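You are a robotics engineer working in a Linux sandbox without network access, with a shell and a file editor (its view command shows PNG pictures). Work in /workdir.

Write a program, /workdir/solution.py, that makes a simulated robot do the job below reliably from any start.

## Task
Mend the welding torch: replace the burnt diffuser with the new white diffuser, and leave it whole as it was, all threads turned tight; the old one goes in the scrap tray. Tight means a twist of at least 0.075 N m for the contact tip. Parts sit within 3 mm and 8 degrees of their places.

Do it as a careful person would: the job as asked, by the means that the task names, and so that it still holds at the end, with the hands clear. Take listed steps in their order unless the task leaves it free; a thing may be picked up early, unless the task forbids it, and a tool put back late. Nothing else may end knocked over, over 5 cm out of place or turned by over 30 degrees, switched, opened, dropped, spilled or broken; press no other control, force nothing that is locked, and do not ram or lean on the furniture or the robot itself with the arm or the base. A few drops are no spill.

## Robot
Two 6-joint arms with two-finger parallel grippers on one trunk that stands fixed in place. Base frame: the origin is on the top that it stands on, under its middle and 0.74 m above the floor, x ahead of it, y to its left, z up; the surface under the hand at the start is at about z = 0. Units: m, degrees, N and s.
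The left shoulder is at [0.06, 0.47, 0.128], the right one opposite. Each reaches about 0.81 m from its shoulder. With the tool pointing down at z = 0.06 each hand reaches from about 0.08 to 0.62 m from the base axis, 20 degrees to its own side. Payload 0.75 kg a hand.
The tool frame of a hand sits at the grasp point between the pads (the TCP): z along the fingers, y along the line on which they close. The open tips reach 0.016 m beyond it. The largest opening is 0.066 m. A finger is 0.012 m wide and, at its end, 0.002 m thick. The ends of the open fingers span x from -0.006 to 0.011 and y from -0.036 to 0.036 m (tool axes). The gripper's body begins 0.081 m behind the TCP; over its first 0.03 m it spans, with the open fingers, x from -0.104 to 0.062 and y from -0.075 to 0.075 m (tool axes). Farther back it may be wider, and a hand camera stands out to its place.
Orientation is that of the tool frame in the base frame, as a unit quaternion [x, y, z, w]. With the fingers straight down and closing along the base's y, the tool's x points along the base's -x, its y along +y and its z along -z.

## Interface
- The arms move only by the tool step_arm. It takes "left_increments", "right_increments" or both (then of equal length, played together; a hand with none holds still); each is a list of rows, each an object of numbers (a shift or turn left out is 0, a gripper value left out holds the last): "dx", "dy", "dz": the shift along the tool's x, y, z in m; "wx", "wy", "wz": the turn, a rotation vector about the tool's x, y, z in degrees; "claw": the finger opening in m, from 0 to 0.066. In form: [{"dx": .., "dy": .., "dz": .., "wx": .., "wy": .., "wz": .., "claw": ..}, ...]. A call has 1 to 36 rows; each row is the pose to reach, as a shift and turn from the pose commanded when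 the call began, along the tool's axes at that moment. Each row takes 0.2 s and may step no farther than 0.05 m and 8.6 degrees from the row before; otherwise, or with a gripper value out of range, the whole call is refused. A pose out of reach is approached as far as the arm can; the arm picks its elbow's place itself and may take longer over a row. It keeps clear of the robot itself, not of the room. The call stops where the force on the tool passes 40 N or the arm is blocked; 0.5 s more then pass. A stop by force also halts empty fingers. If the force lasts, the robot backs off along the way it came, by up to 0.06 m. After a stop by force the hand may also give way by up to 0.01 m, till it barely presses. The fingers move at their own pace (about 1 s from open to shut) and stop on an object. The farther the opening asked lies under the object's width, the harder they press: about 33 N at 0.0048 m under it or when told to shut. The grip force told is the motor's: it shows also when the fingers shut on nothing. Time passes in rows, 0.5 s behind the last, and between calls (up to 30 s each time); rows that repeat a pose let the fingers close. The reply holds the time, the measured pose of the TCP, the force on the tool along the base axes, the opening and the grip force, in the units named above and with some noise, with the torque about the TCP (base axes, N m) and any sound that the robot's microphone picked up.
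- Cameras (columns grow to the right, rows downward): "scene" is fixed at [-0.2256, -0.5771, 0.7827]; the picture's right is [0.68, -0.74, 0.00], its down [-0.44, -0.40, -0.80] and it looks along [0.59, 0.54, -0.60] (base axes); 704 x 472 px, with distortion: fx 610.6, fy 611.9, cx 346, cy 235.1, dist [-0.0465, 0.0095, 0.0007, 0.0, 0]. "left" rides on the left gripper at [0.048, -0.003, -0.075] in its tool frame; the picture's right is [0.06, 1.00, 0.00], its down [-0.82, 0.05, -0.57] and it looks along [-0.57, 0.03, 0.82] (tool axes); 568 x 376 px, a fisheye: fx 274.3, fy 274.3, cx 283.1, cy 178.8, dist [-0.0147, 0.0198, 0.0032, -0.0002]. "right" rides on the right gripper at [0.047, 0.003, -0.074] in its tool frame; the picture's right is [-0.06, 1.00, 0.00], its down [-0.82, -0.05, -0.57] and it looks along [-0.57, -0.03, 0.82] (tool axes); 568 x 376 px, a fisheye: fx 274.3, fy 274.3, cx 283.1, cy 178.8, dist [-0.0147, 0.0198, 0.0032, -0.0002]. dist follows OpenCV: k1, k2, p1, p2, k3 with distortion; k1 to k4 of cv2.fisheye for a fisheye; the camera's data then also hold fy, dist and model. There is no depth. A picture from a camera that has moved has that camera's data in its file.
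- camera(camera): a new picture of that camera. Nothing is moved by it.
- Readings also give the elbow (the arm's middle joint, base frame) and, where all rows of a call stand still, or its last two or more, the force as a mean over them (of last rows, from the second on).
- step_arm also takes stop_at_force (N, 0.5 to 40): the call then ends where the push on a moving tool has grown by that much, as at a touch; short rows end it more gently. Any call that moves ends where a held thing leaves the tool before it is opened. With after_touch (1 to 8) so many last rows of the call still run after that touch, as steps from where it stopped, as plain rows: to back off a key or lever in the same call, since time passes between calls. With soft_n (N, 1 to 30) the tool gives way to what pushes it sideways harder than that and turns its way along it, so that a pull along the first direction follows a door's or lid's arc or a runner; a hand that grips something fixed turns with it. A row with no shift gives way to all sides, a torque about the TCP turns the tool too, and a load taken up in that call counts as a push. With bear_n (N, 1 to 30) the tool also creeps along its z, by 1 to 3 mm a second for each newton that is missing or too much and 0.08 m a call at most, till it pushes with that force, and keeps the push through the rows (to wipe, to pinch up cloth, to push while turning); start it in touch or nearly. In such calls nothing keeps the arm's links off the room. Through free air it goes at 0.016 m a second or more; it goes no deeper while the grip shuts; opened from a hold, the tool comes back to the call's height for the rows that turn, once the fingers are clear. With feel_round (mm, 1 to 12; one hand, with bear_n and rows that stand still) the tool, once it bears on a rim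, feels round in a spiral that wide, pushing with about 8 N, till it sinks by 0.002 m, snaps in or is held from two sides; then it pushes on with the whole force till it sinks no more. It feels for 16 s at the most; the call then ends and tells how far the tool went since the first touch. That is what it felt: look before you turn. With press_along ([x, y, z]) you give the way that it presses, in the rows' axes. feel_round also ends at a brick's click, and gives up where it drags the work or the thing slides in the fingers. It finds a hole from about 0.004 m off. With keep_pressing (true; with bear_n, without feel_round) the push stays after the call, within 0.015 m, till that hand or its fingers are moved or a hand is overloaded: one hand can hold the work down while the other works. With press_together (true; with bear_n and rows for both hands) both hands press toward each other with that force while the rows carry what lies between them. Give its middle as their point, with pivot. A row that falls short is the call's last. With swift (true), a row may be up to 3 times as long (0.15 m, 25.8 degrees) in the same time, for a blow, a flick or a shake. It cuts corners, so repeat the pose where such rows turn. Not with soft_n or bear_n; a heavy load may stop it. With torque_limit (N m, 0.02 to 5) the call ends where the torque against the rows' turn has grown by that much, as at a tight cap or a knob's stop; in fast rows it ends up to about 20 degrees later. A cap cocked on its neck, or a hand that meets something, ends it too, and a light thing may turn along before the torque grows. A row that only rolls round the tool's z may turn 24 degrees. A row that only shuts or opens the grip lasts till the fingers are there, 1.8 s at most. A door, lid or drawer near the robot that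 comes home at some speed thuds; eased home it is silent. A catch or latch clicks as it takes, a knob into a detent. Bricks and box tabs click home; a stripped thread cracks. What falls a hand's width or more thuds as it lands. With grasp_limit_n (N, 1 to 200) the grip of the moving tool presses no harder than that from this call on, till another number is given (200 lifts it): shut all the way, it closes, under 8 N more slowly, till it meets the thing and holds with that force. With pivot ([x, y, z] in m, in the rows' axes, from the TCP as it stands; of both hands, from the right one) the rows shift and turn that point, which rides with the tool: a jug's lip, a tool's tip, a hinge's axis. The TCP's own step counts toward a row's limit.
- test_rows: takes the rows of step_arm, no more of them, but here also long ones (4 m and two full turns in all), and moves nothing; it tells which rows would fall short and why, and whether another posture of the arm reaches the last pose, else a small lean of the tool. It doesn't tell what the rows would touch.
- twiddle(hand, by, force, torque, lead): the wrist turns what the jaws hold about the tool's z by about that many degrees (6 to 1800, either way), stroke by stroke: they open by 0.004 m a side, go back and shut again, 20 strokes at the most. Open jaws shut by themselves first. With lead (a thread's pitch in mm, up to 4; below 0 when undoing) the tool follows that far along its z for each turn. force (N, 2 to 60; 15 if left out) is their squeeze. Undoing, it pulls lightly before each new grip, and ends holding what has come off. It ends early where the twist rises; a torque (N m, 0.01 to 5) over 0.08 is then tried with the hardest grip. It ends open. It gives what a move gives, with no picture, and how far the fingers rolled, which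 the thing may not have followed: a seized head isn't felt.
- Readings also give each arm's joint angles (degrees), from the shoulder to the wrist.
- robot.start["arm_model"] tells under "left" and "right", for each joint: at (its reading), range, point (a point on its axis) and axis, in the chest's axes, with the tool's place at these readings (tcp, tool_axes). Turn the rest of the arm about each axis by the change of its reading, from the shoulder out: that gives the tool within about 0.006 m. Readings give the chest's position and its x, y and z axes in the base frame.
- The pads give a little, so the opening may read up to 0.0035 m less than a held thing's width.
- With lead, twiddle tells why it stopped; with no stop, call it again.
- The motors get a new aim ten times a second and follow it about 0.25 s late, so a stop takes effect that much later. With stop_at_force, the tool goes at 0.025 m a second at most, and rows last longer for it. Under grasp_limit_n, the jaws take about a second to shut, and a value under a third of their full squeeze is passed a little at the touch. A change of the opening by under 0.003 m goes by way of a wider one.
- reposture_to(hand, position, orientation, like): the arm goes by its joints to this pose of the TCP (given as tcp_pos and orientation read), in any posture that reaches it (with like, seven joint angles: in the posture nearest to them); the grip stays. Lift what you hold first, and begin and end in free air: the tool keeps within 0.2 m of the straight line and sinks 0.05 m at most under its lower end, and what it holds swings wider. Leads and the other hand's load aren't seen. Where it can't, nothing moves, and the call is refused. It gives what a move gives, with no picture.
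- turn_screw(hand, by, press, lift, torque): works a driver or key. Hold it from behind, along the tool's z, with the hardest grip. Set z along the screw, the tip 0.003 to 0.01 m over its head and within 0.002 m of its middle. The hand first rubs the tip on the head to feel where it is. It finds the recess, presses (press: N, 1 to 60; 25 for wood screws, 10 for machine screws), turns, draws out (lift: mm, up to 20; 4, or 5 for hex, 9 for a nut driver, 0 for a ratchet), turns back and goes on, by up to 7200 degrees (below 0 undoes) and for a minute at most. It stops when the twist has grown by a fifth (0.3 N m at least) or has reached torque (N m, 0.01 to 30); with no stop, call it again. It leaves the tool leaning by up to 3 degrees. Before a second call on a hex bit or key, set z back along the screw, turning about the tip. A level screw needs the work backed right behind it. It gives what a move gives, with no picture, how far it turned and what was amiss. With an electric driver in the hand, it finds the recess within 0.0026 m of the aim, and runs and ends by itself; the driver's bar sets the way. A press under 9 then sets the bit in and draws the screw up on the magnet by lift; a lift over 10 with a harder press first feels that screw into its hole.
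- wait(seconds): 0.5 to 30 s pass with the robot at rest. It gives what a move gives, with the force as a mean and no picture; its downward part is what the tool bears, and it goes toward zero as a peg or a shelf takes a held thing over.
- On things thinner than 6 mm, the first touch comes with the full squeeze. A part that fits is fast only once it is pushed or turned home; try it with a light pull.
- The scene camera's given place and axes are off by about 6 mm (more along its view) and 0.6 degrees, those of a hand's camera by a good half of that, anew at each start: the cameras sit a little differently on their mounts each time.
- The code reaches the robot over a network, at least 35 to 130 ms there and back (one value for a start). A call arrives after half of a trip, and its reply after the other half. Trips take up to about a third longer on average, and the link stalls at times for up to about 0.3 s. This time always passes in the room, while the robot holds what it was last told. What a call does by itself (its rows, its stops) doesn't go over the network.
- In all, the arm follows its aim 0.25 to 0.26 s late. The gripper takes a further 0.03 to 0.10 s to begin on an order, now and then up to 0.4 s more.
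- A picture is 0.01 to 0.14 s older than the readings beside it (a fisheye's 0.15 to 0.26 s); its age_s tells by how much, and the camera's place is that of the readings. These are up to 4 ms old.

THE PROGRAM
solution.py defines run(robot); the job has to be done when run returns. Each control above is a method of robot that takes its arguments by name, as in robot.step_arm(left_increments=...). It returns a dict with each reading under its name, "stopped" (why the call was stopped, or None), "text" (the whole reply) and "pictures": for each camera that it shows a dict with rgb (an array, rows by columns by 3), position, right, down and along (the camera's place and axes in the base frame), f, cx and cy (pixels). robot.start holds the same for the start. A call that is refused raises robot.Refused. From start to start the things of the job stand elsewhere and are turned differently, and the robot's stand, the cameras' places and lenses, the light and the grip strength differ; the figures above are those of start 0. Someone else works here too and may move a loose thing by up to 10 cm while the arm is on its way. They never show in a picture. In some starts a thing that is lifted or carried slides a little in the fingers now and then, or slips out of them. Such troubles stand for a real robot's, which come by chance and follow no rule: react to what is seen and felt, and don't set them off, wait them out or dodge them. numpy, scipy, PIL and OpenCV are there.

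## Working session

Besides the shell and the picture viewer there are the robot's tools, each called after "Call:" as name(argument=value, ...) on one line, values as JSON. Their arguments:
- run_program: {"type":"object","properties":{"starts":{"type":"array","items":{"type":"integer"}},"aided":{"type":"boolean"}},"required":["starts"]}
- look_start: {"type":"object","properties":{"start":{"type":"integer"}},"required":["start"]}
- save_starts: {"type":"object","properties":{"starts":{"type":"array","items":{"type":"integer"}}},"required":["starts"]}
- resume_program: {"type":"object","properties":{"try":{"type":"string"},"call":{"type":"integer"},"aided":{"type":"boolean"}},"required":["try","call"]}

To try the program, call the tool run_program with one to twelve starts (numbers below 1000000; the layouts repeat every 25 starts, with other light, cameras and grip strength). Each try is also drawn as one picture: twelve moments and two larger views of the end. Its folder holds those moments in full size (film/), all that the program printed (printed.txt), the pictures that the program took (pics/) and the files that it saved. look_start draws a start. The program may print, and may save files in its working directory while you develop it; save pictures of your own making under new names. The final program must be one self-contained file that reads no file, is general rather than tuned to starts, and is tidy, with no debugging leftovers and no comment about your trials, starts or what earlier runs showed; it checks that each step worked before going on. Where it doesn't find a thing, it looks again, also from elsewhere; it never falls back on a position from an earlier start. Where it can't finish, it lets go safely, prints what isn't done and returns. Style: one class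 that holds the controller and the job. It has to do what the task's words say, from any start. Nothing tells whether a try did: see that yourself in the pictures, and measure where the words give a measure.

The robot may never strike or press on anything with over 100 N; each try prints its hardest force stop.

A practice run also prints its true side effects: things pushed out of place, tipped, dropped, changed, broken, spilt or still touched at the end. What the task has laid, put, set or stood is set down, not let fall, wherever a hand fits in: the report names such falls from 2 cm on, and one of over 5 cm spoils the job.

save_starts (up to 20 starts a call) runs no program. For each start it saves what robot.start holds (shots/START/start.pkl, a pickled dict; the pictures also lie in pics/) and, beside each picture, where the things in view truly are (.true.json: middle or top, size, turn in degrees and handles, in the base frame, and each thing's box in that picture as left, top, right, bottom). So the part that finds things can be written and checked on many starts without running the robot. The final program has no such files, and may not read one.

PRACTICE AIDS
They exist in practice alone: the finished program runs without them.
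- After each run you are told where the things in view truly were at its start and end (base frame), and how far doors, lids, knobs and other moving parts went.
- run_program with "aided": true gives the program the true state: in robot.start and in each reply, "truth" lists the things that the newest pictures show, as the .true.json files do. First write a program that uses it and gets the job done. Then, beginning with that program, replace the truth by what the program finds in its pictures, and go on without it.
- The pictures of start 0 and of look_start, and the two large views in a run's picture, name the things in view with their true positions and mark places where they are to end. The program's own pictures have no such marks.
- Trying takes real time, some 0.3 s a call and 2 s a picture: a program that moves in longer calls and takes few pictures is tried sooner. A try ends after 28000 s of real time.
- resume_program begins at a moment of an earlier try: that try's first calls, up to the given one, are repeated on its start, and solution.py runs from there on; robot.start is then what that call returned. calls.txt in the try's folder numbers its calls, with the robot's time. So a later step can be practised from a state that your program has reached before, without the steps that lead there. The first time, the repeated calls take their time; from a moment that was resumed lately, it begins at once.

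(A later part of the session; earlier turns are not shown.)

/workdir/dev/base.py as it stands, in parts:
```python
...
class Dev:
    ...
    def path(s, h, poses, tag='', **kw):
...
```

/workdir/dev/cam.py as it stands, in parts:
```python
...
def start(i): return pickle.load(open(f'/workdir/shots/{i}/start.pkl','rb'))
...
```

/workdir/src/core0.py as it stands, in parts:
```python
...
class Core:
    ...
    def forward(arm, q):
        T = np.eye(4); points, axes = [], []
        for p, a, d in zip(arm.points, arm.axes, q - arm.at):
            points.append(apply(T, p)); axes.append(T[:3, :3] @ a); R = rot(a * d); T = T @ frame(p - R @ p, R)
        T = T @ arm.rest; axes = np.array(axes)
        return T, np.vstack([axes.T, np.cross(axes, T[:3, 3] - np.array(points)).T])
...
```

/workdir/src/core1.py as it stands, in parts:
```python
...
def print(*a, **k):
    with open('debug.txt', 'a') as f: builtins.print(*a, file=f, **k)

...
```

```bash
cd /workdir; cat src/core1.py; cat dev/e4.py; cat dev/e5.py; cat dev/cam.py; cat dev/side.py; cat dev/mont.py
```

```text
import builtins
def print(*a, **k):
    with open('debug.txt', 'a') as f: builtins.print(*a, file=f, **k)

class Dev(Core):
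    def __init__(self, robot, resume=None):
        self.n = 0
        if 'arm_model' in robot.start and resume is None:
            super().__init__(robot)
        else:
            self.robot = robot; self.log = []; self.__dict__.update(pickle.load(open(resume, 'rb')))
    def call(self, name, **kw):
        rep = super().call(name, **kw); self.n += 1
        return rep
    def mark(self, tag):
        pickle.dump({k: v for k, v in self.__dict__.items() if k not in ('robot', 'log')}, open(f'state_{tag}.pkl', 'wb')); print('MARK', tag, 'call', self.n)
    def calibrate(self, arm):
        pic = self.snap(arm, 'fingers'); pic['hidden'][:] = False; w = self.now[arm.name + '_grip_width']; E = []
        G = np.array([[-.002, -.0001, .016], [-.0208, .0052, -.0358], [.0076, 0, .016], [.0083, .003, .0136], [.0162, .0202, -.0258]])
        for s in (-1, 1):
            P = (G + [0, w / 2, 0]) * [1, s, 1]
            E += [self.edge(P[0], P[1], [-.3, -s, 0], 20, -GREY), self.edge(P[0], P[2], [0, -s, 0.1], 6, -GREY), self.edge(P[3], P[4], [1, s * .3, .5], 16, -GREY)]
        x, post, good, vis = self.fit(pic, np.vstack(E), lambda x: inv(arm.mount @ nudge(x)), np.diag([.004] * 3 + [.002, .002, .004]) ** 2, [(r, 0) for r in (25, 18, 12, 8, 5, 3, 2, 1.5, 1.5)])
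        arm.mount = arm.mount @ nudge(x); print('fingers', good, vis, np.degrees(x[:3]), x[3:] * 1e3)
    def aim_joints(self, arm):
        q = self.joints(arm)
        for _ in range(3):
            at, J = self.forward(arm, q); q = q + np.linalg.solve(J, gap(at, arm.aim))
        return q
    def sync(self, arm, T=None):
        A = self.read_pose(arm) if T is None else self.forward(arm, self.solve(arm, T, self.joints(arm)))[0]
        v = rotvec(A); a = np.linalg.norm(v); t0 = self.now['time_s']
        self.call('reposture_to', hand=arm.name, position=[float(x) for x in A[:3, 3]], orientation=[float(x) for x in np.r_[v / a * np.sin(a / 2), np.cos(a / 2)]])
        arm.aim = A; print('sync', round(self.now['time_s'] - t0, 1), np.degrees(self.aim_joints(arm) - self.joints(arm)).round(2)); self.show(arm)
    def settle(self, arm, T, tol=0.0003, ztol=0.0015, tries=8, point=np.zeros(3)):
        for i in range(tries):
            q = self.joints(arm); u = self.aim_joints(arm); A = self.true_pose(arm, q); g = gap(A, T); miss = apply(T, point) - apply(A, point)
            print('   settle', i, np.degrees(g[:3]).round(2), (miss * 1e3).round(2), 'tension', ((u - q) / SLACK).round(1))
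            if np.linalg.norm(miss[:2]) < tol and abs(miss[2]) < ztol and np.linalg.norm(g[:3]) < 0.015: return True
            dq = self.solve(arm, T, q) - q
            if np.linalg.norm(miss[:2]) < 0.0015 and abs(miss[2]) < ztol and np.linalg.norm(g[:2]) < 0.008:
                J = np.array([(apply(self.true_pose(arm, q + 1e-4 * e), point) - apply(A, point)) / 1e-4 for e in np.eye(6)[3:5]]).T[:2]
                dq = np.r_[0, 0, 0, np.linalg.solve(J, miss[:2]), 0]
            s = np.sign(dq); need = np.abs(dq) > np.radians([.04, .08, .08, .03, .03, .3])
            u = np.where(need, q + dq + s * np.maximum(s * (u - q), 0.8 * SLACK), q + np.clip(u - q, -0.7 * SLACK, 0.7 * SLACK))
            self.play(arm, [u])
    def place(self, arm, T, step=0.03, claw=None, **kw):
        self.move(arm, T, step, claw); return self.settle(arm, T, **kw)
def run(robot):
    d = Dev(robot)
    T = np.array([t for t in robot.start['truth'] if t['name'] == 'gas nozzle'][0]['centre']) * [1, 1, 0]
    for a in d.arms.values(): a.base = frame(-T)
    L, R = d.arms['left'], d.arms['right']
    try:
        for a in (L, R): d.calibrate(a); d.sync(a)
        d.move(L, tool([-0.05, 0.25, 0.28], 0))
        d.move(R, tool([-0.05, -0.12, 0.27], 30, 10)); d.look(R)
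        d.move(R, tool([-0.04, -0.13, 0.2], 70, 25)); d.look(R)
        d.move(R, tool([-0.05, -0.2, 0.2], 70, 25))
        d.move(L, tool([-0.02, 0.10, 0.28], 0)); d.look(L)
        d.move(L, tool([-0.01, 0.03, 0.23], -70, 10)); d.look(L)
        for p in ([0.002, 0.001, 0.22], [0.0, 0.001, 0.225], [0, 0, 0.215]): d.place(L, tool(p, -60, 15))
        d.look(L)
        d.place(L, tool([0, 0, 0.15], -60, 15), step=0.015); d.look(L); d.show(L)
        d.mark('a')
        d.grip(L, 0.0, 2); d.show(L, 'grip'); d.snap(L, 'gripped')
        for z in (0.154, 0.158, 0.162, 0.166, 0.17, 0.18, 0.19, 0.2):
            d.move(L, tool([0, 0, z], -60, 15)); d.show(L, str(z))
            if d.now['stopped']: return
        d.move(L, tool([0, 0, 0.25], -60, 15), step=0.01); d.show(L); d.top = None; d.look(L, 'nozzle lifted')
        d.mark('b')
        d.move(L, tool([-0.1, 0.13, 0.25], -60, 15)); d.move(L, tool([-0.14, 0.1, 0.10], -60, 15)); d.look(L, 'nozzle over table')
        d.move(R, tool([-0.015, -0.045, 0.16], 70, 45)); d.look(R, 'side')
        d.move(R, tool([-0.008, -0.02, 0.15], 70, 60)); d.look(R, 'side')
        d.move(R, tool([-0.008, -0.02, 0.19], 70, 20)); d.look(R, 'side')
        d.move(R, tool([-0.05, -0.15, 0.17], 70, 50))
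        d.mark('c')
    finally: d.save()
def run(robot):
    d = Dev(robot)
    T = np.array([t for t in robot.start['truth'] if t['name'] == 'gas nozzle'][0]['centre']) * [1, 1, 0]
    for a in d.arms.values(): a.base = frame(-T)
    L, R = d.arms['left'], d.arms['right']; rec = []
    def note(tag): rec.append((tag, d.now['time_s'], d.aim_joints(L), d.joints(L), d.now['left_wrist_force'], d.now['left_wrist_torque'], L.aim[:3, 3].copy(), d.now['left_tcp_pos']))
    d.sync(R, tool([-0.05, -0.4, 0.28], 0))
    d.sync(L, tool([-0.05, 0.0, 0.25], -60, 10)); note('s')
    u = d.aim_joints(L); st = np.radians([0.06, 0.2, 0.12, 0.05, 0.07, 0.07])
    for s, n in ((1, 16), (-1, 32), (1, 24)):
        for i in range(n):
            u = u + s * st; d.play(L, [u]); note('stair')
    for i in range(3): d.call('wait', seconds=3); note('wait')
    for k in range(6):
        d.move(L, tool([-0.05 + 0.001 * (k // 2), 0.0, 0.25], -60, 10)); note('up')
        for z in (0.232, 0.228, 0.224, 0.22):
            d.move(L, tool([-0.05 + 0.001 * (k // 2), 0.0, z], -60, 10), step=0.006); note('dn')
    d.sync(L); note('s')
    pickle.dump(rec, open('rec.pkl', 'wb'))
import numpy as np, cv2, pickle, json, glob
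from scipy.spatial.transform import Rotation as Rot
np.set_printoptions(precision=4, suppress=True, linewidth=200)
def camRp(c):
    R=np.array([c['right'],c['down'],c['along']],float).T
    u,_,v=np.linalg.svd(R); return u@v,np.array(c['position'],float)
def proj(c,P,R=None,p=None):
    if R is None: R,p=camRp(c)
    q=(np.asarray(P,float)-p)@R; k=c['dist']
    if c['model']=='fisheye':
        r=np.hypot(q[...,0],q[...,1])+1e-12; t=np.arctan2(r,q[...,2]); t2=t*t
        s=t*(1+t2*(k[0]+t2*(k[1]+t2*(k[2]+t2*k[3]))))/r
        x,y=q[...,0]*s,q[...,1]*s
    else:
        a,b=q[...,0]/q[...,2],q[...,1]/q[...,2]; r2=a*a+b*b; g=1+r2*(k[0]+r2*(k[1]+r2*k[4]))
        x=a*g+2*k[2]*a*b+k[3]*(r2+2*a*a); y=b*g+k[2]*(r2+2*b*b)+2*k[3]*a*b
    return np.stack([c['f']*x+c['cx'],c['fy']*y+c['cy']],-1)
def rect(c,z,x0,x1,y0,y1,res=0.0005,R=None,p=None):
    xs=np.arange(x1,x0,-res); ys=np.arange(y1,y0,-res)
    X,Y=np.meshgrid(xs,ys,indexing='ij'); uv=proj(c,np.stack([X,Y,np.full_like(X,z)],-1),R,p).astype(np.float32)
    return cv2.remap(c['rgb'][...,::-1].copy(),uv[...,0],uv[...,1],cv2.INTER_CUBIC)
def grid(im,x0,x1,y0,y1,res,step=0.02):
    for x in np.arange(np.ceil(x0/step)*step,x1,step):
        r=int(round((x1-x)/res)); cv2.line(im,(0,r),(8,r),(0,255,255),1); cv2.putText(im,f'{x*1000:.0f}',(10,r+4),0,.35,(0,255,255),1)
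    for y in np.arange(np.ceil(y0/step)*step,y1,step):
        r=int(round((y1-y)/res)); cv2.line(im,(r,0),(r,8),(0,255,255),1); cv2.putText(im,f'{y*1000:.0f}',(r-10,18),0,.35,(0,255,255),1)
    return im
def start(i): return pickle.load(open(f'/workdir/shots/{i}/start.pkl','rb'))
def truth(i):
    t={}
    for c in ['scene','left','right']:
        for x in json.load(open(f'/workdir/shots/{i}/pics/000_{c}.true.json'))['things']: t[x['name']]=x
    return t
import sys; sys.path.insert(0,'/workdir/dev'); sys.path.insert(0,'/workdir/src')
from core0 import *; from mont import mont
def side(e,z0,z1,res=0.00012,w=0.025,axis=(0,0)):
    C=e['cam']; d=np.r_[C[:2,3]-axis,0]; d/=np.linalg.norm(d); t=np.cross(UP,d)
    Z,U=np.meshgrid(np.arange(z1,z0,-res),np.arange(-w,w,res),indexing='ij')
    uv=Core.project(e['pic'],apply(inv(C),np.r_[axis,0]+Z[...,None]*UP+U[...,None]*t)).astype(np.float32)
    im=cv2.remap(e['pic']['rgb'][...,::-1].copy(),uv[...,0],uv[...,1],cv2.INTER_CUBIC); im=(255*(im/255.)**.7).astype(np.uint8)
    for z in np.arange(np.ceil(z0/.005)*.005,z1,.005):
        r=int(round((z1-z)/res)); cv2.line(im,(0,r),(50,r),(0,255,255),1); cv2.putText(im,f'{z*1000:.0f}',(2,r-2),0,.4,(0,0,255),1)
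    for u in np.arange(-.015,.0151,.005): c=int(round((u+w)/res)); cv2.line(im,(c,0),(c,20),(0,0,255),1)
    print('cam',C[:3,3]); return im
if __name__=='__main__':
    L=pickle.load(open('runs/006_start20/log.pkl','rb'))
    mont([side(L[k],0.085,0.195) for k in (7,11,12)],3,'/workdir/v/a.png')
import sys,cv2,numpy as np
def mont(ims,cols,out,scale=1.0):
    ims=[cv2.resize(i,None,fx=scale,fy=scale,interpolation=cv2.INTER_CUBIC if scale>1 else cv2.INTER_AREA) if scale!=1 else i for i in ims]
    h=max(i.shape[0] for i in ims); w=max(i.shape[1] for i in ims)
    ims=[cv2.copyMakeBorder(i,0,h-i.shape[0],0,w-i.shape[1],cv2.BORDER_CONSTANT) for i in ims]
    while len(ims)%cols: ims.append(np.zeros_like(ims[0]))
    cv2.imwrite(out,np.vstack([np.hstack(ims[r:r+cols]) for r in range(0,len(ims),cols)]))
if __name__=='__main__':
    mont([cv2.imread(f) for f in sys.argv[4:]],int(sys.argv[1]),sys.argv[3],float(sys.argv[2]))
```

View /workdir/start0/pics/000_scene.png

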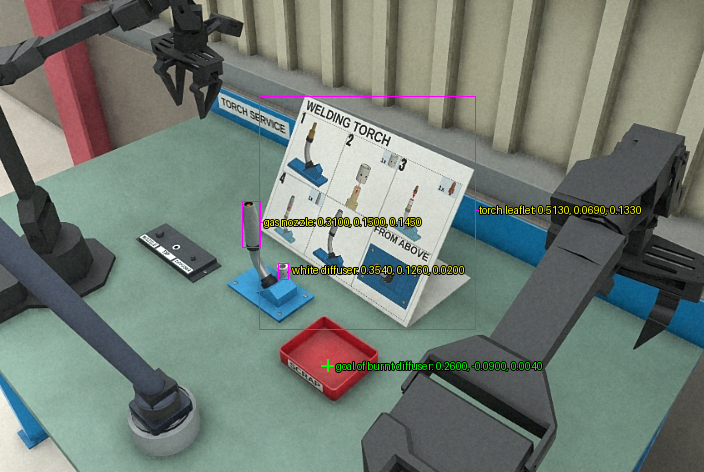

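```bash
cd /workdir; ls runs runs/006_start20 runs/006_start20/pics v; cat runs/006_start20/debug.txt | head -80; cat runs/006_start20/calls.txt | head -20; python3 -c "
import json;print(json.dumps(json.load(open('shots/0/pics/000_scene.true.json')),indent=0)[:3500].replace('\n',' '))"
```

```text
runs:
003_start0
004_start18
004_start7
004_start9
005_start0
005_start20
005_start23
005_start6
006_start20
007_start20
007_start23
007_start6

runs/006_start20:
calls.txt
debug.txt
film
film.png
log.pkl
pics
printed.txt
solution.py
state_a.pkl
state_b.pkl

runs/006_start20/pics:
000_left.json
000_left.png
000_right.json
000_right.png
000_scene.json
000_scene.png
001_left.json
001_left.png
003_right.json
003_right.png
008_right.json
008_right.png
010_right.json
010_right.png
014_left.json
014_left.png
016_left.json
016_left.png
048_left.json
048_left.png
060_left.json
060_left.png
062_left.json
062_left.png
074_left.json
074_left.png
077_left.json
077_left.png
080_right.json
080_right.png
082_right.json
082_right.png
084_right.json
084_right.png

v:
a.png
b.png
c.png
d.png
fingers 72 84 [ 0.0292  0.0901 -0.0655] [ 0.3277 -3.4705  8.3199]
sync 0.9 [-0.06 -0.17  0.05  0.06  0.05  0.12]
         t=0.9 p=[ -1.6 124.3 334.7] z=[-0.01   0.008 -1.   ] F=[-0.7, 0.4, 1.6] T=[0.01, -0.04, 0.01] w=0.0661 gf=0.1 stop=None
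fingers 74 84 [-0.0822  0.0273  0.3701] [-0.2222  2.1103  4.6002]
sync 0.9 [ 0.02 -0.03  0.02 -0.03 -0.   -0.08]
         t=1.8 p=[  -9.5 -520.5  325.7] z=[-0.008 -0.003 -1.   ] F=[0.5, 0.3, 2.9] T=[0.04, -0.06, -0.03] w=0.0661 gf=0.2 stop=None
look 2  right 140/171 d [ 0.3  -0.35  2.31] [ 3.6 -1.5 -8.7] tcp [-0.0589 -0.1237  0.2685]
look 3  right 122/183 d [-0.27  0.25  0.18] [-3.6 -1.4  2.6] tcp [-0.0361 -0.1286  0.1825]
look 4  left 204/255 d [-0.49  0.97 -0.59] [ 4.7 -3.3  0.4] tcp [-0.0219  0.1082  0.2722]
look 5  left 95/156 d [-0.15  0.06 -0.14] [-0.4  1.9 -0.3] tcp [-0.0091  0.0308  0.2291]
   settle 0 [-1.05 -0.91  0.14] [ 1.04 -3.5   6.32] tension [ 1.1 -0.2 -1.5 -2.7 -2.2  1.7]
   settle 1 [-0.17 -0.11 -0.28] [0.01 0.3  3.91] tension [ 0.9 -1.  -2.6 -2.  -0.2  0.2]
   settle 2 [ 0.15  0.09 -0.28] [-0.78  1.3   0.19] tension [-1.  -1.2 -2.1  1.5  1.5 -2.3]
   settle 3 [-0.82 -0.34  0.19] [ 0.91 -1.67  4.89] tension [-0.7 -1.5 -0.3  2.3  0.6 -1.5]
   settle 4 [-0.63 -0.57  0.17] [ 1.46 -1.21  4.93] tension [-0.5 -1.7 -2.   0.6 -1.4 -0.7]
   settle 5 [-0.09 -0.23  0.2 ] [0.02 0.49 2.1 ] tension [-0.3 -1.9 -2.1 -2.6 -1.1 -0.3]
   settle 6 [-0.3   0.18  0.1 ] [-0.69 -0.27  1.5 ] tension [ 0.7 -2.1 -0.7 -0.2  0.9 -1.1]
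   settle 7 [-0.3  -0.04  0.24] [0.42 0.22 2.4 ] tension [ 0.4 -0.7 -0.9  0.9  1.2 -0.4]
   settle 0 [-0.9  -0.51  0.16] [-0.65 -2.23  7.83] tension [ 1.  -0.4 -1.8 -0.6  0.6  1.8]
   settle 1 [-0.49 -0.24 -0.31] [ 0.22 -0.18  3.61] tension [ 0.7 -1.2 -2.2  0.4  0.4  0.1]
   settle 2 [-0.3  -0.01  0.17] [-0.1   0.73  2.41] tension [-1.2 -1.5 -2.1  1.8 -0.7 -0.3]
   settle 3 [ 0.08 -0.11  0.12] [-0.9   1.42  1.91] tension [-0.8 -1.9 -0.5  0.2  0.2  0.1]
   settle 4 [-0.48 -0.46  0.03] [ 0.22 -0.61  4.81] tension [ 1.2 -2.3 -0.1 -2.3  0.9 -0.3]
   settle 5 [-0.64 -0.47  0.29] [ 0.93 -0.8   4.3 ] tension [ 1.3 -2.6 -1.4 -3.5 -0.5  0.6]
   settle 6 [-0.55 -0.21 -0.1 ] [-0.01 -0.86  2.99] tension [ 0.6 -2.9 -1.7 -2.5 -1.8  0.4]
   settle 7 [ 0.2   0.16 -0.1 ] [-0.59  0.33 -1.1 ] tension [ 0.7 -2.8 -1.5  1.2 -1.3  0.4]
   settle 0 [-0.09 -0.4  -0.02] [ 1.41 -0.25  0.75] tension [-0.  -0.  -0.2 -2.4 -0.9 -0.2]
   settle 1 [-0.35 -0.06 -0.06] [-0.36 -0.69  2.21] tension [ 0.1 -0.2 -0.3 -1.5 -1.4 -0.2]
   settle 2 [-0.21 -0.16 -0.08] [-0.1  -0.2   2.31] tension [ 0.1 -1.  -1.2  0.7 -1.1 -0.2]
   settle 3 [-0.13 -0.32 -0.09] [0.2  0.03 2.21] tension [ 0.3 -1.2 -1.5 -0.8  0.9 -0.2]
   settle 4 [-0.24 -0.31  0.12] [ 0.41 -0.26  2.22] tension [ 1.  -1.4 -1.7 -2.4  0.2  0.8]
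   settle 5 [-0.24 -0.14  0.01] [-0.19 -0.29  1.9 ] tension [ 1.2 -1.6 -1.9 -2.5 -1.   0.2]
   settle 6 [0.14 0.09 0.02] [-0.29  1.39 -0.69] tension [ 1.  -1.8 -1.1 -0.5 -1.  -0.2]
   settle 7 [-0.03  0.02  0.14] [ 0.24  0.99 -0.59] tension [ 0.5 -0.7 -0.7 -1.8  1.7  0.2]
look 6  left 47/120 d [ 0.16 -0.03  0.02] [-1.3 -0.9  0.6] tcp [-0.0012 -0.0002  0.2142]
   settle 0 [-0.42 -0.08  0.17] [1.47 0.32 1.32] tension [-1.  -0.2  0.3  1.4 -1.4 -0.4]
   settle 1 [-0.32 -0.4  -0.28] [ 0.05 -1.3   3.73] tension [-0.4 -1.1  0.1  0.1 -1.2 -0.6]
   settle 2 [-0.35 -0.39 -0.14] [ 0.25 -1.29  3.74] tension [ 1.3 -1.3 -1.5 -2.1  1.  -0. ]
   settle 3 [-0.39 -0.35  0.07] [ 0.44 -1.21  3.53] tension [ 1.7 -1.5 -2.2 -3.4  0.9  0.8]
   settle 4 [-0.29  0.35  0.48] [ 0.74  1.42 -0.1 ] tension [ 0.2 -1.8 -1.4  0.2 -0.1  0.3]
   settle 5 [-0.45 -0.09  0.2 ] [ 0.92 -0.58  2.91] tension [-1.3 -2.   0.3  1.9 -1.   0.2]
   settle 6 [-0.3  -0.19 -0.04] [-0.33 -1.22  3.02] tension [-0.7 -2.2 -1.4  1.6 -0.6  0.3]
   settle 7 [-0.44 -0.23 -0.12] [ 0.44 -1.29  2.02] tension [ 0.9 -2.3 -1.7 -0.4 -0.3 -0.7]
look 7  left 20/127 d [ 0.04  0.11 -0.  ] [ 0.9 -0.3  0. ] tcp [-0.0002  0.0001  0.1487]
         t=45.2 p=[ -0.2   0.1 148.7] z=[ 0.127 -0.223 -0.966] F=[1.5, -2.4, -1.1] T=[0.2, 0.06, 0.02] w=0.0661 gf=0.1 stop=None
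MARK a call 52
grip     t=46.9 p=[  0.2   0.1 149.1] z=[ 0.131 -0.223 -0.966] F=[1.2, -0.9, -2.6] T=[-0.03, 0.04, 0.03] w=0.0262 gf=32.8 stop=None
0.154    t=47.8 p=[  0.    0.  149.1] z=[ 0.13  -0.222 -0.966] F=[-2.2, 3.4, 0.5] T=[-0.35, -0.22, 0.04] w=0.0262 gf=33.1 stop=None
0.158    t=48.6 p=[  0.    0.1 149.1] z=[ 0.126 -0.216 -0.968] F=[-1.2, 0.9, -0.9] T=[-0.37, -0.2, 0.0] w=0.0262 gf=33.0 stop=None
0.162    t=49.4 p=[ -0.1   0.6 149.3] z=[ 0.123 -0.21  -0.97 ] F=[-1.4, 1.4, -3.6] T=[-0.4, -0.25, -0.02] w=0.0262 gf=33.2 stop=None
0.166    t=50.2 p=[  0.1   1.  149.5] z=[ 0.12  -0.203 -0.972] F=[-1.3, 0.1, -7.6] T=[-0.47, -0.23, 0.01] w=0.0262 gf=32.8 stop=None
0.17     t=51.0 p=[  0.1   1.1 149.6] z=[ 0.114 -0.195 -0.974] F=[-0.1, 0.0, -11.9] T=[-0.43, -0.23, 0.01] w=0.0262 gf=33.0 stop=None
0.18     t=51.8 p=[ -0.1   1.2 157.1] z=[ 0.11  -0.188 -0.976] F=[-0.4, 1.0, -10.3] T=[-0.33, -0.18, 0.03] w=0.0262 gf=33.1 stop=None
0.19     t=52.6 p=[ -0.1   1.5 165.9] z=[ 0.106 -0.182 -0.978] F=[-1.3, 2.0, -6.3] T=[-0.2, -0.11, -0.02] w=0.0262 gf=33.2 stop=None
         ['heard: pop']
0.2      t=53.4 p=[ -0.1   1.9 173.9] z=[ 0.104 -0.177 -0.979] F=[-1.4, 1.3, -6.2] T=[-0.15, -0.08, -0.02] w=0.0262 gf=33.1 stop=None
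         t=55.2 p=[  1.3  -0.  232.1] z=[ 0.113 -0.192 -0.975] F=[-3.5, 5.9, -6.6] T=[-0.17, -0.1, -0.03] w=0.0262 gf=33.2 stop=None
look 9 nozzle lifted left 38/74 d [ 0.09 -0.05  0.01] [-0.4 -0.4  0.1] tcp [0.0007 0.     0.2317]
MARK b call 64
look 10 nozzle over table left 64/124 d [-0.1   0.07  0.04] [ 3.3  0.5 -1.8] tcp [-0.1367  0.1039  0.1028]
look 11 side right 80/111 d [ 0.08 -0.07 -0.11] [-0.7 -0.9 -1.4] tcp [-0.0159 -0.0531  0.1493]
look 12 side right 85/108 d [-0.03  0.04 -0.1 ] [-0.8  0.   0.3] tcp [-0.0063 -0.0197  0.1485]
look 13 side right 92/110 d [-0.14 -0.11 -0.02] [-0.1  1.7  0.7] tcp [-0.0068 -0.0215  0.1463]
1 0.1 s camera
2 0.9 s reposture_to
3 1.0 s camera
4 1.8 s reposture_to
5 3.4 s step_arm
6 6.9 s step_arm
7 6.9 s camera
8 8.8 s step_arm
9 8.9 s camera
10 10.1 s step_arm
11 11.9 s step_arm
12 12.0 s camera
13 14.7 s step_arm
14 14.8 s camera
15 15.8 s step_arm
16 16.6 s step_arm
17 17.4 s step_arm
18 18.2 s step_arm
19 19.0 s step_arm
20 19.8 s step_arm
{ "time_s": 0.0, "things": [ { "name": "white diffuser", "centre": [ 0.354, 0.126, 0.02 ], "size": [ 0.02, 0.02, 0.024 ], "yaw": -41.0, "tilt": 0, "foot_top_z": [ 0.008, 0.032 ], "box": [ 278, 263, 288, 279 ] }, { "name": "contact tip", "centre": [ 0.31, 0.15, 0.163 ], "size": [ 0.015, 0.018, 0.045 ], "yaw": -90.0, "tilt": 0, "foot_top_z": [ 0.14, 0.185 ] }, { "name": "gas nozzle", "centre": [ 0.31, 0.15, 0.145 ], "size": [ 0.027, 0.027, 0.084 ], "yaw": -90.0, "tilt": 0, "foot_top_z": [ 0.103, 0.187 ], "box": [ 242, 201, 260, 247 ] }, { "name": "torch scrap", "top": [ 0.26, -0.09, 0.004 ], "size": [ 0.124, 0.104 ], "yaw": -90.0 }, { "name": "torch leaflet", "centre": [ 0.513, 0.069, 0.133 ], "size": [ 0.42, 0.193, 0.265 ], "yaw": -92.0, "tilt": 0, "foot_top_z": [ 0.0, 0.265 ], "box": [ 259, 96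, 475, 329 ] } ] }
```

```bash
cd /workdir; cat > /tmp/an.py <<'E'
import sys; sys.path.insert(0,'/workdir/src'); sys.path.insert(0,'/workdir/dev')
from core0 import *
from cam import start
class R: pass
for s in (20,23):
    r=R(); r.start=start(s); c=Core(r); L=c.arms['left']
    rec=pickle.load(open(f'runs/007_start{s}/rec.pkl','rb'))
    print(s)
    for k,(tag,t,u,q,F,M,aim,p) in enumerate(rec):
        T,J=c.forward(L,q); tau=J.T@np.r_[M,F]
        if k%3==0 or tag!='stair': print(tag,round(t,1),np.degrees(u-q).round(2),tau.round(2),np.round(F,1), (np.array(p)*1e3).round(1), ((aim-p)*1e3).round(1))
E
python3 /tmp/an.py | head -64
```

```text
20
s 2.8 [ 0.14 -0.32  0.39  0.04 -0.68 -0.57] [-0.1  -1.54 -1.47 -0.01 -0.28  0.  ] [ 1.  -1.6  4.3] [260.9  51.1 249.3] [-0.9 -1.1  0.7]
stair 5.2 [ 0.09 -0.01 -0.16  0.2   0.2  -0.07] [ 0.07 -1.32 -1.37  0.03 -0.4  -0.01] [ 0.7 -1.8  3.5] [259.4  49.9 242.1] [-1.4 -0.3  0.8]
stair 7.6 [ 0.09 -0.2  -0.18 -0.05  0.24 -0.05] [ 0.36 -0.28  0.55  0.16  0.51 -0.01] [-2.1  2.7 -0.5] [256.8  48.9 233.4] [-0.8  0.3  2.5]
stair 10.0 [ 0.14 -0.2  -0.08  0.09  0.2  -0.03] [-0.36 -1.55 -1.28 -0.14 -0.23 -0.01] [ 1.1 -0.5  3.6] [255.5  48.9 227. ] [-1.6  0.1  1.9]
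stair 12.6 [ 0.1  -0.01 -0.43 -0.07  0.4  -0.03] [-0.67 -0.6  -0.27 -0.26  0.01 -0.04] [1.1 1.3 0.9] [252.3  49.1 219.7] [-0.5 -0.2  2.3]
stair 14.9 [ 0.16 -0.11 -0.25  0.08  0.33  0.07] [-0.2  -1.04 -0.9  -0.08 -0.31 -0.04] [ 0.7 -0.3  2. ] [251.2  49.1 212.9] [-1.6 -0.2  2.2]
stair 17.4 [ 0.1  -0.36 -0.84  0.07  0.18 -0.01] [-0.29  0.26  1.27 -0.08  0.89 -0.02] [-1.3  4.5 -1.5] [250.7  50.7 210. ] [-0.4 -1.8  7.4]
stair 19.8 [-0.07 -0.97 -1.07  0.05 -0.05 -0.22] [0.01 1.73 2.69 0.04 1.29 0.01] [-2.7  5.8 -5. ] [251.3  50.6 210.6] [ 1.2 -1.6 13.7]
stair 22.1 [-0.15 -1.56 -0.98  0.03 -0.03 -0.21] [ 0.28  1.75  2.14  0.11  0.71 -0.01] [-2.3  3.6 -5. ] [253.4  49.1 213.2] [ 1.2 -0.  18.1]
stair 24.6 [-0.07 -2.08 -0.74 -0.19 -0.03 -0.04] [0.15 1.43 0.9  0.03 0.02 0.02] [-0.2 -0.5 -2.9] [256.1  47.6 217.2] [ 0.6  1.7 21. ]
stair 27.2 [-0.14 -2.33 -0.72  0.14 -0.18 -0.03] [ 0.1   1.72  1.26 -0.    0.04 -0.01] [-0.4  0.4 -4.1] [258.8  48.  222.2] [-0.1  1.7 23.1]
stair 29.6 [-0.18 -2.32 -0.75 -0.02 -0.08 -0.07] [-0.1   1.19  0.25 -0.04 -0.31  0.01] [ 1.3 -2.3 -1.6] [260.2  47.5 229.2] [ 0.5  2.7 23.2]
stair 32.0 [-0.05 -2.51 -0.6  -0.17 -0.27  0.13] [0.47 2.23 2.16 0.19 0.61 0.03] [-2.1  1.9 -5.5] [262.8  47.9 235.4] [-0.2  2.8 24.1]
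stair 34.4 [-0.06 -2.32 -0.71 -0.02 -0.12  0.13] [-0.56  1.73  0.94 -0.2  -0.06 -0.03] [ 1.7 -0.6 -3.2] [265.2  48.6 243.5] [-0.8  2.8 23.1]
stair 36.8 [-0.05 -2.42 -0.67 -0.14 -0.26  0.02] [ 0.35  1.61  1.26  0.15  0.3  -0.01] [-0.8  0.  -3.3] [266.8  49.  250. ] [-0.5  3.2 23.8]
stair 39.4 [ 0.07 -2.35 -0.65 -0.29 -0.14  0.22] [-0.19  2.34  1.79 -0.07  0.17  0.02] [ 0.   0.8 -5.6] [269.3  49.6 257.9] [-1.3  3.6 23.2]
stair 41.9 [ 0.01 -2.23 -0.81 -0.17 -0.25  0.13] [-0.2   1.22  0.54 -0.12 -0.08  0.03] [ 1.  -1.3 -1.8] [270.6  51.2 265.1] [-0.9  3.  23.2]
stair 44.4 [ 0.2  -1.52 -0.57 -0.03  0.21  0.32] [ 0.   -0.66 -2.93 -0.05 -2.03 -0.  ] [ 4.7 -9.4  5. ] [270.8  50.9 265.5] [-2.8  2.3 15.6]
stair 46.8 [ 0.28 -0.93 -0.42  0.05  0.21  0.44] [-0.27 -1.2  -2.39 -0.12 -1.35 -0.03] [ 3.5 -5.5  4.7] [269.3  51.5 263.9] [-3.   0.7  9.9]
stair 49.2 [ 0.1  -0.33 -0.37  0.08  0.3   0.33] [-0.23 -1.4  -1.78 -0.1  -0.79 -0.02] [ 1.9 -2.6  3.9] [265.8  51.1 262. ] [-1.4  0.3  4.6]
stair 51.6 [ 0.05 -0.25 -0.34  0.22 -0.08  0.26] [-0.46  0.38  1.73 -0.21  1.17 -0.03] [-1.8  6.1 -2.9] [263.4  51.8 255.4] [-0.8 -1.1  4.1]
stair 54.0 [ 0.15 -0.17 -0.09 -0.    0.21  0.37] [ 0.05 -1.33 -1.45  0.01 -0.48 -0.02] [ 0.9 -2.   3.6] [262.1  49.9 250.6] [-1.4  0.3  1.8]
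stair 56.4 [ 0.08 -0.39 -0.27  0.15 -0.01  0.27] [-0.27  0.58  1.79 -0.15  1.09 -0.03] [-2.   5.7 -3.1] [259.8  50.2 240.6] [-1.1 -0.5  4.7]
stair 58.8 [ 0.14 -0.21 -0.14 -0.05  0.14  0.37] [ 0.1  -0.35  0.09  0.01  0.14 -0.04] [-0.8  1.4  0. ] [257.7  49.3 235.8] [-1.   0.   2.4]
stair 61.2 [ 0.13  0.04 -0.4   0.1   0.35  0.27] [-0.46 -1.2  -1.27 -0.2  -0.4   0.  ] [ 1.7 -1.3  3.1] [255.8  49.7 229.5] [-1.2 -0.6  1.8]
wait 64.8 [ 0.08 -0.03 -0.52  0.13  0.32  0.28] [-0.   -0.9  -0.67 -0.01 -0.05 -0.04] [ 0.2 -0.2  2.1] [255.4  49.9 228.2] [-0.8 -0.8  3.1]
wait 68.3 [ 0.05 -0.12 -0.56  0.13  0.36  0.19] [-0.18 -0.89 -0.25 -0.07  0.24 -0.01] [-0.3  1.6  1.5] [255.3  49.6 227.3] [-0.7 -0.5  4. ]
wait 71.9 [ 0.05 -0.15 -0.58  0.12  0.35  0.19] [-0.18 -0.81  0.05 -0.07  0.45  0.03] [-0.8  2.5  1.1] [255.2  49.6 227. ] [-0.6 -0.5  4.3]
up 72.7 [-0.23 -1.75 -1.07  0.06 -0.13 -0.09] [0.26 1.74 1.88 0.18 0.76 0.04] [-1.7  2.1 -4. ] [258.5  49.3 229.6] [ 1.5  0.7 20.4]
dn 74.0 [-0.2  -2.2   0.17  0.05 -0.37 -0.  ] [ 0.16 -1.01 -3.26  0.06 -2.07 -0.02] [ 4.3 -9.8  4.5] [259.9  46.7 214.9] [ 0.1  3.3 17.1]
dn 74.7 [-0.21 -2.24  0.33  0.05 -0.47  0.  ] [-0.45 -0.75 -2.92 -0.2  -1.89 -0.03] [ 5.2 -8.6  3.8] [259.9  46.6 211.4] [ 0.1  3.4 16.6]
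dn 75.6 [-0.19 -2.24  0.06  0.04 -0.34  0.02] [ 0.41 -0.9  -3.34  0.21 -2.14  0.  ] [  4.  -10.5   4.2] [259.8  47.2 205.9] [ 0.2  2.8 18.1]
dn 76.3 [-0.23 -2.28  0.14  0.1  -0.36  0.02] [ 0.15 -0.75 -3.26  0.06 -2.11  0.02] [  4.5 -10.4   3.9] [259.7  47.1 202. ] [ 0.3  2.9 18. ]
up 77.4 [-0.18 -1.6  -1.11  0.13  0.39 -0.1 ] [ 0.09  1.89  2.14  0.11  0.67 -0.02] [-1.7  3.3 -5.3] [259.7  48.3 230.9] [ 0.3  1.7 19.1]
dn 78.6 [-0.2  -2.05  0.35  0.12 -0.51 -0.02] [ 0.52 -0.79 -2.83  0.23 -1.81 -0.01] [ 3.1 -9.1  3.9] [260.1  47.  217.1] [-0.1  3.  14.9]
dn 79.4 [-0.19 -2.13  0.35  0.13 -0.49 -0.01] [ 0.23 -0.99 -3.42  0.1  -2.17  0.01] [  4.4 -10.5   4.6] [260.2  46.9 212.5] [-0.2  3.1 15.5]
dn 80.2 [-0.2  -2.17  0.26  0.12 -0.44 -0.01] [-0.18 -0.86 -2.92 -0.06 -1.78  0.  ] [ 4.5 -8.6  4. ] [260.   47.  207.6] [-0.   3.  16.4]
dn 81.0 [-0.23 -2.17  0.22  0.13 -0.4   0.02] [ 0.14 -0.39 -2.7   0.05 -1.86  0.01] [ 4.  -9.2  2.9] [259.8  47.1 203.4] [ 0.2  2.9 16.6]
up 82.0 [-0.24 -1.42 -0.79  0.15  0.12 -0.09] [0.56 1.64 2.15 0.3  0.83 0.02] [-3.   3.5 -4.9] [260.1  48.4 234. ] [ 0.9  1.6 16. ]
dn 83.2 [-0.21 -1.86  0.02  0.14 -0.38  0.06] [ 0.1  -0.87 -2.86  0.02 -1.78  0.03] [ 3.8 -8.7  4.1] [260.7  47.8 216.8] [ 0.3  2.2 15.2]
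dn 84.0 [-0.21 -1.94  0.04  0.14 -0.31  0.06] [ 0.06 -0.75 -2.84  0.03 -1.81  0.02] [ 4.  -8.8  3.8] [260.8  47.5 212.3] [ 0.2  2.5 15.7]
dn 84.8 [-0.2  -1.93 -0.06  0.15 -0.32  0.08] [ 0.02 -0.53 -2.82  0.01 -1.9   0.01] [ 4.3 -9.2  3.3] [260.7  48.  207.8] [ 0.3  2.  16.2]
dn 85.5 [-0.19 -1.99  0.36  0.15 -0.49  0.09] [-0.16 -0.69 -2.68 -0.07 -1.7   0.01] [ 4.2 -8.1  3.4] [261.1  47.3 205.6] [-0.1  2.7 14.4]
up 86.6 [-0.13 -1.33 -0.93  0.14  0.28 -0.02] [-0.18  1.33  2.35 -0.05  1.18  0.  ] [-2.3  5.7 -4.6] [260.9  48.8 234. ] [ 0.1  1.2 16. ]
dn 87.8 [-0.14 -1.78  0.23  0.13 -0.44  0.05] [ 0.09 -1.11 -2.8   0.04 -1.59 -0.  ] [ 3.5 -7.8  4.5] [261.3  47.7 218.6] [-0.3  2.3 13.4]
dn 88.6 [-0.17 -1.86  0.25  0.16 -0.39  0.05] [ 0.42 -0.73 -2.55  0.14 -1.58 -0.03] [ 2.9 -8.1  3.6] [261.3  47.4 214.1] [-0.3  2.6 13.9]
dn 89.4 [-0.18 -1.87  0.12  0.15 -0.42  0.08] [ 0.12 -0.97 -2.97  0.06 -1.81  0.02] [ 3.8 -8.7  4.1] [260.9  47.9 209.3] [ 0.1  2.1 14.7]
dn 90.2 [-0.18 -1.9   0.24  0.16 -0.5   0.09] [ 0.17 -0.66 -2.64  0.04 -1.66 -0.02] [ 3.6 -8.3  3.4] [261.   47.9 205.7] [-0.   2.1 14.3]
up 91.2 [-0.21 -1.17 -1.    0.17  0.21 -0.13] [0.14 1.32 2.44 0.14 1.26 0.01] [-3.1  5.8 -4.7] [261.1  49.2 234.9] [ 0.9  0.8 15.1]
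dn 92.4 [-0.16 -1.58  0.49  0.16 -0.62  0.03] [ 0.02 -1.4  -2.92 -0.02 -1.59 -0.  ] [ 3.5 -7.4  5. ] [262.2  47.8 221.6] [-0.2  2.2 10.4]
dn 93.2 [-0.18 -1.66  0.25  0.16 -0.5   0.04] [-0.13 -1.3  -2.87 -0.09 -1.54 -0.  ] [ 3.8 -7.3  4.8] [261.9  48.  215.7] [ 0.1  2.  12.3]
dn 94.0 [-0.19 -1.72  0.46  0.14 -0.54  0.06] [-0.31 -0.98 -2.59 -0.12 -1.47 -0.03] [ 4.1 -6.9  4. ] [262.   47.4 212.3] [-0.   2.6 11.7]
dn 94.8 [-0.19 -1.75  0.36  0.18 -0.56  0.07] [-0.   -0.9  -2.55  0.01 -1.46  0.04] [ 3.4 -7.3  3.8] [262.   47.9 207.5] [-0.   2.1 12.5]
up 95.8 [-0.11 -1.08 -1.11  0.17  0.21 -0.03] [-0.32  1.44  2.33 -0.13  1.09 -0.03] [-1.8  5.5 -4.8] [261.7  50.  235. ] [ 0.3  0.  15. ]
dn 97.0 [-0.12 -1.55 -0.01  0.06 -0.29  0.12] [-0.1  -1.34 -2.92 -0.12 -1.59 -0.02] [ 3.8 -7.4  4.9] [262.   48.2 219.1] [-0.   1.8 12.9]
dn 97.8 [-0.09 -1.6   0.21  0.09 -0.35  0.13] [ 0.1  -0.8  -2.53 -0.03 -1.53 -0.03] [ 3.4 -7.5  3.7] [262.5  47.9 216. ] [-0.5  2.1 12. ]
dn 98.6 [-0.11 -1.66  0.03  0.08 -0.36  0.16] [-0.04 -1.12 -2.75 -0.08 -1.53  0.01] [ 3.6 -7.4  4.3] [262.1  48.4 210.5] [-0.1  1.6 13.5]
dn 99.4 [-0.13 -1.65  0.1   0.07 -0.3   0.16] [ 0.54 -1.07 -2.79  0.15 -1.6  -0.01] [ 2.6 -8.1  4.1] [262.   48.1 207. ] [-0.   1.9 13. ]
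s 100.2 [ 0.01 -0.26 -0.18 -0.02  0.    0.04] [-0.18 -0.2   0.97 -0.07  0.77 -0.02] [-1.6  4.4 -0.7] [261.9  48.3 203.9] [ 0.1 -0.2  3.1]
23
s 3.1 [ 0.21 -0.07  0.24 -0.09 -0.46 -0.55] [-0.16 -1.06 -1.17 -0.04 -0.17  0.04] [ 0.7 -0.9  3.4] [210.8 101.1 250.6] [-0.8 -1.1 -0.6]
stair 5.6 [ 0.25 -0.05 -0.22 -0.03  0.23 -0.03] [-0.4  -0.76 -0.01 -0.26  0.29 -0.01] [0.1 2.5 0.9] [209.7 100.4 242.1] [-1.6 -0.5  1.5]
stair 8.1 [ 0.17  0.05 -0.05  0.03  0.24 -0.02] [ 0.06 -1.25 -1.59  0.02 -0.38 -0.02] [ 0.7 -2.   4.1] [207.6  99.9 237.4] [-1.4  0.  -0.1]
```

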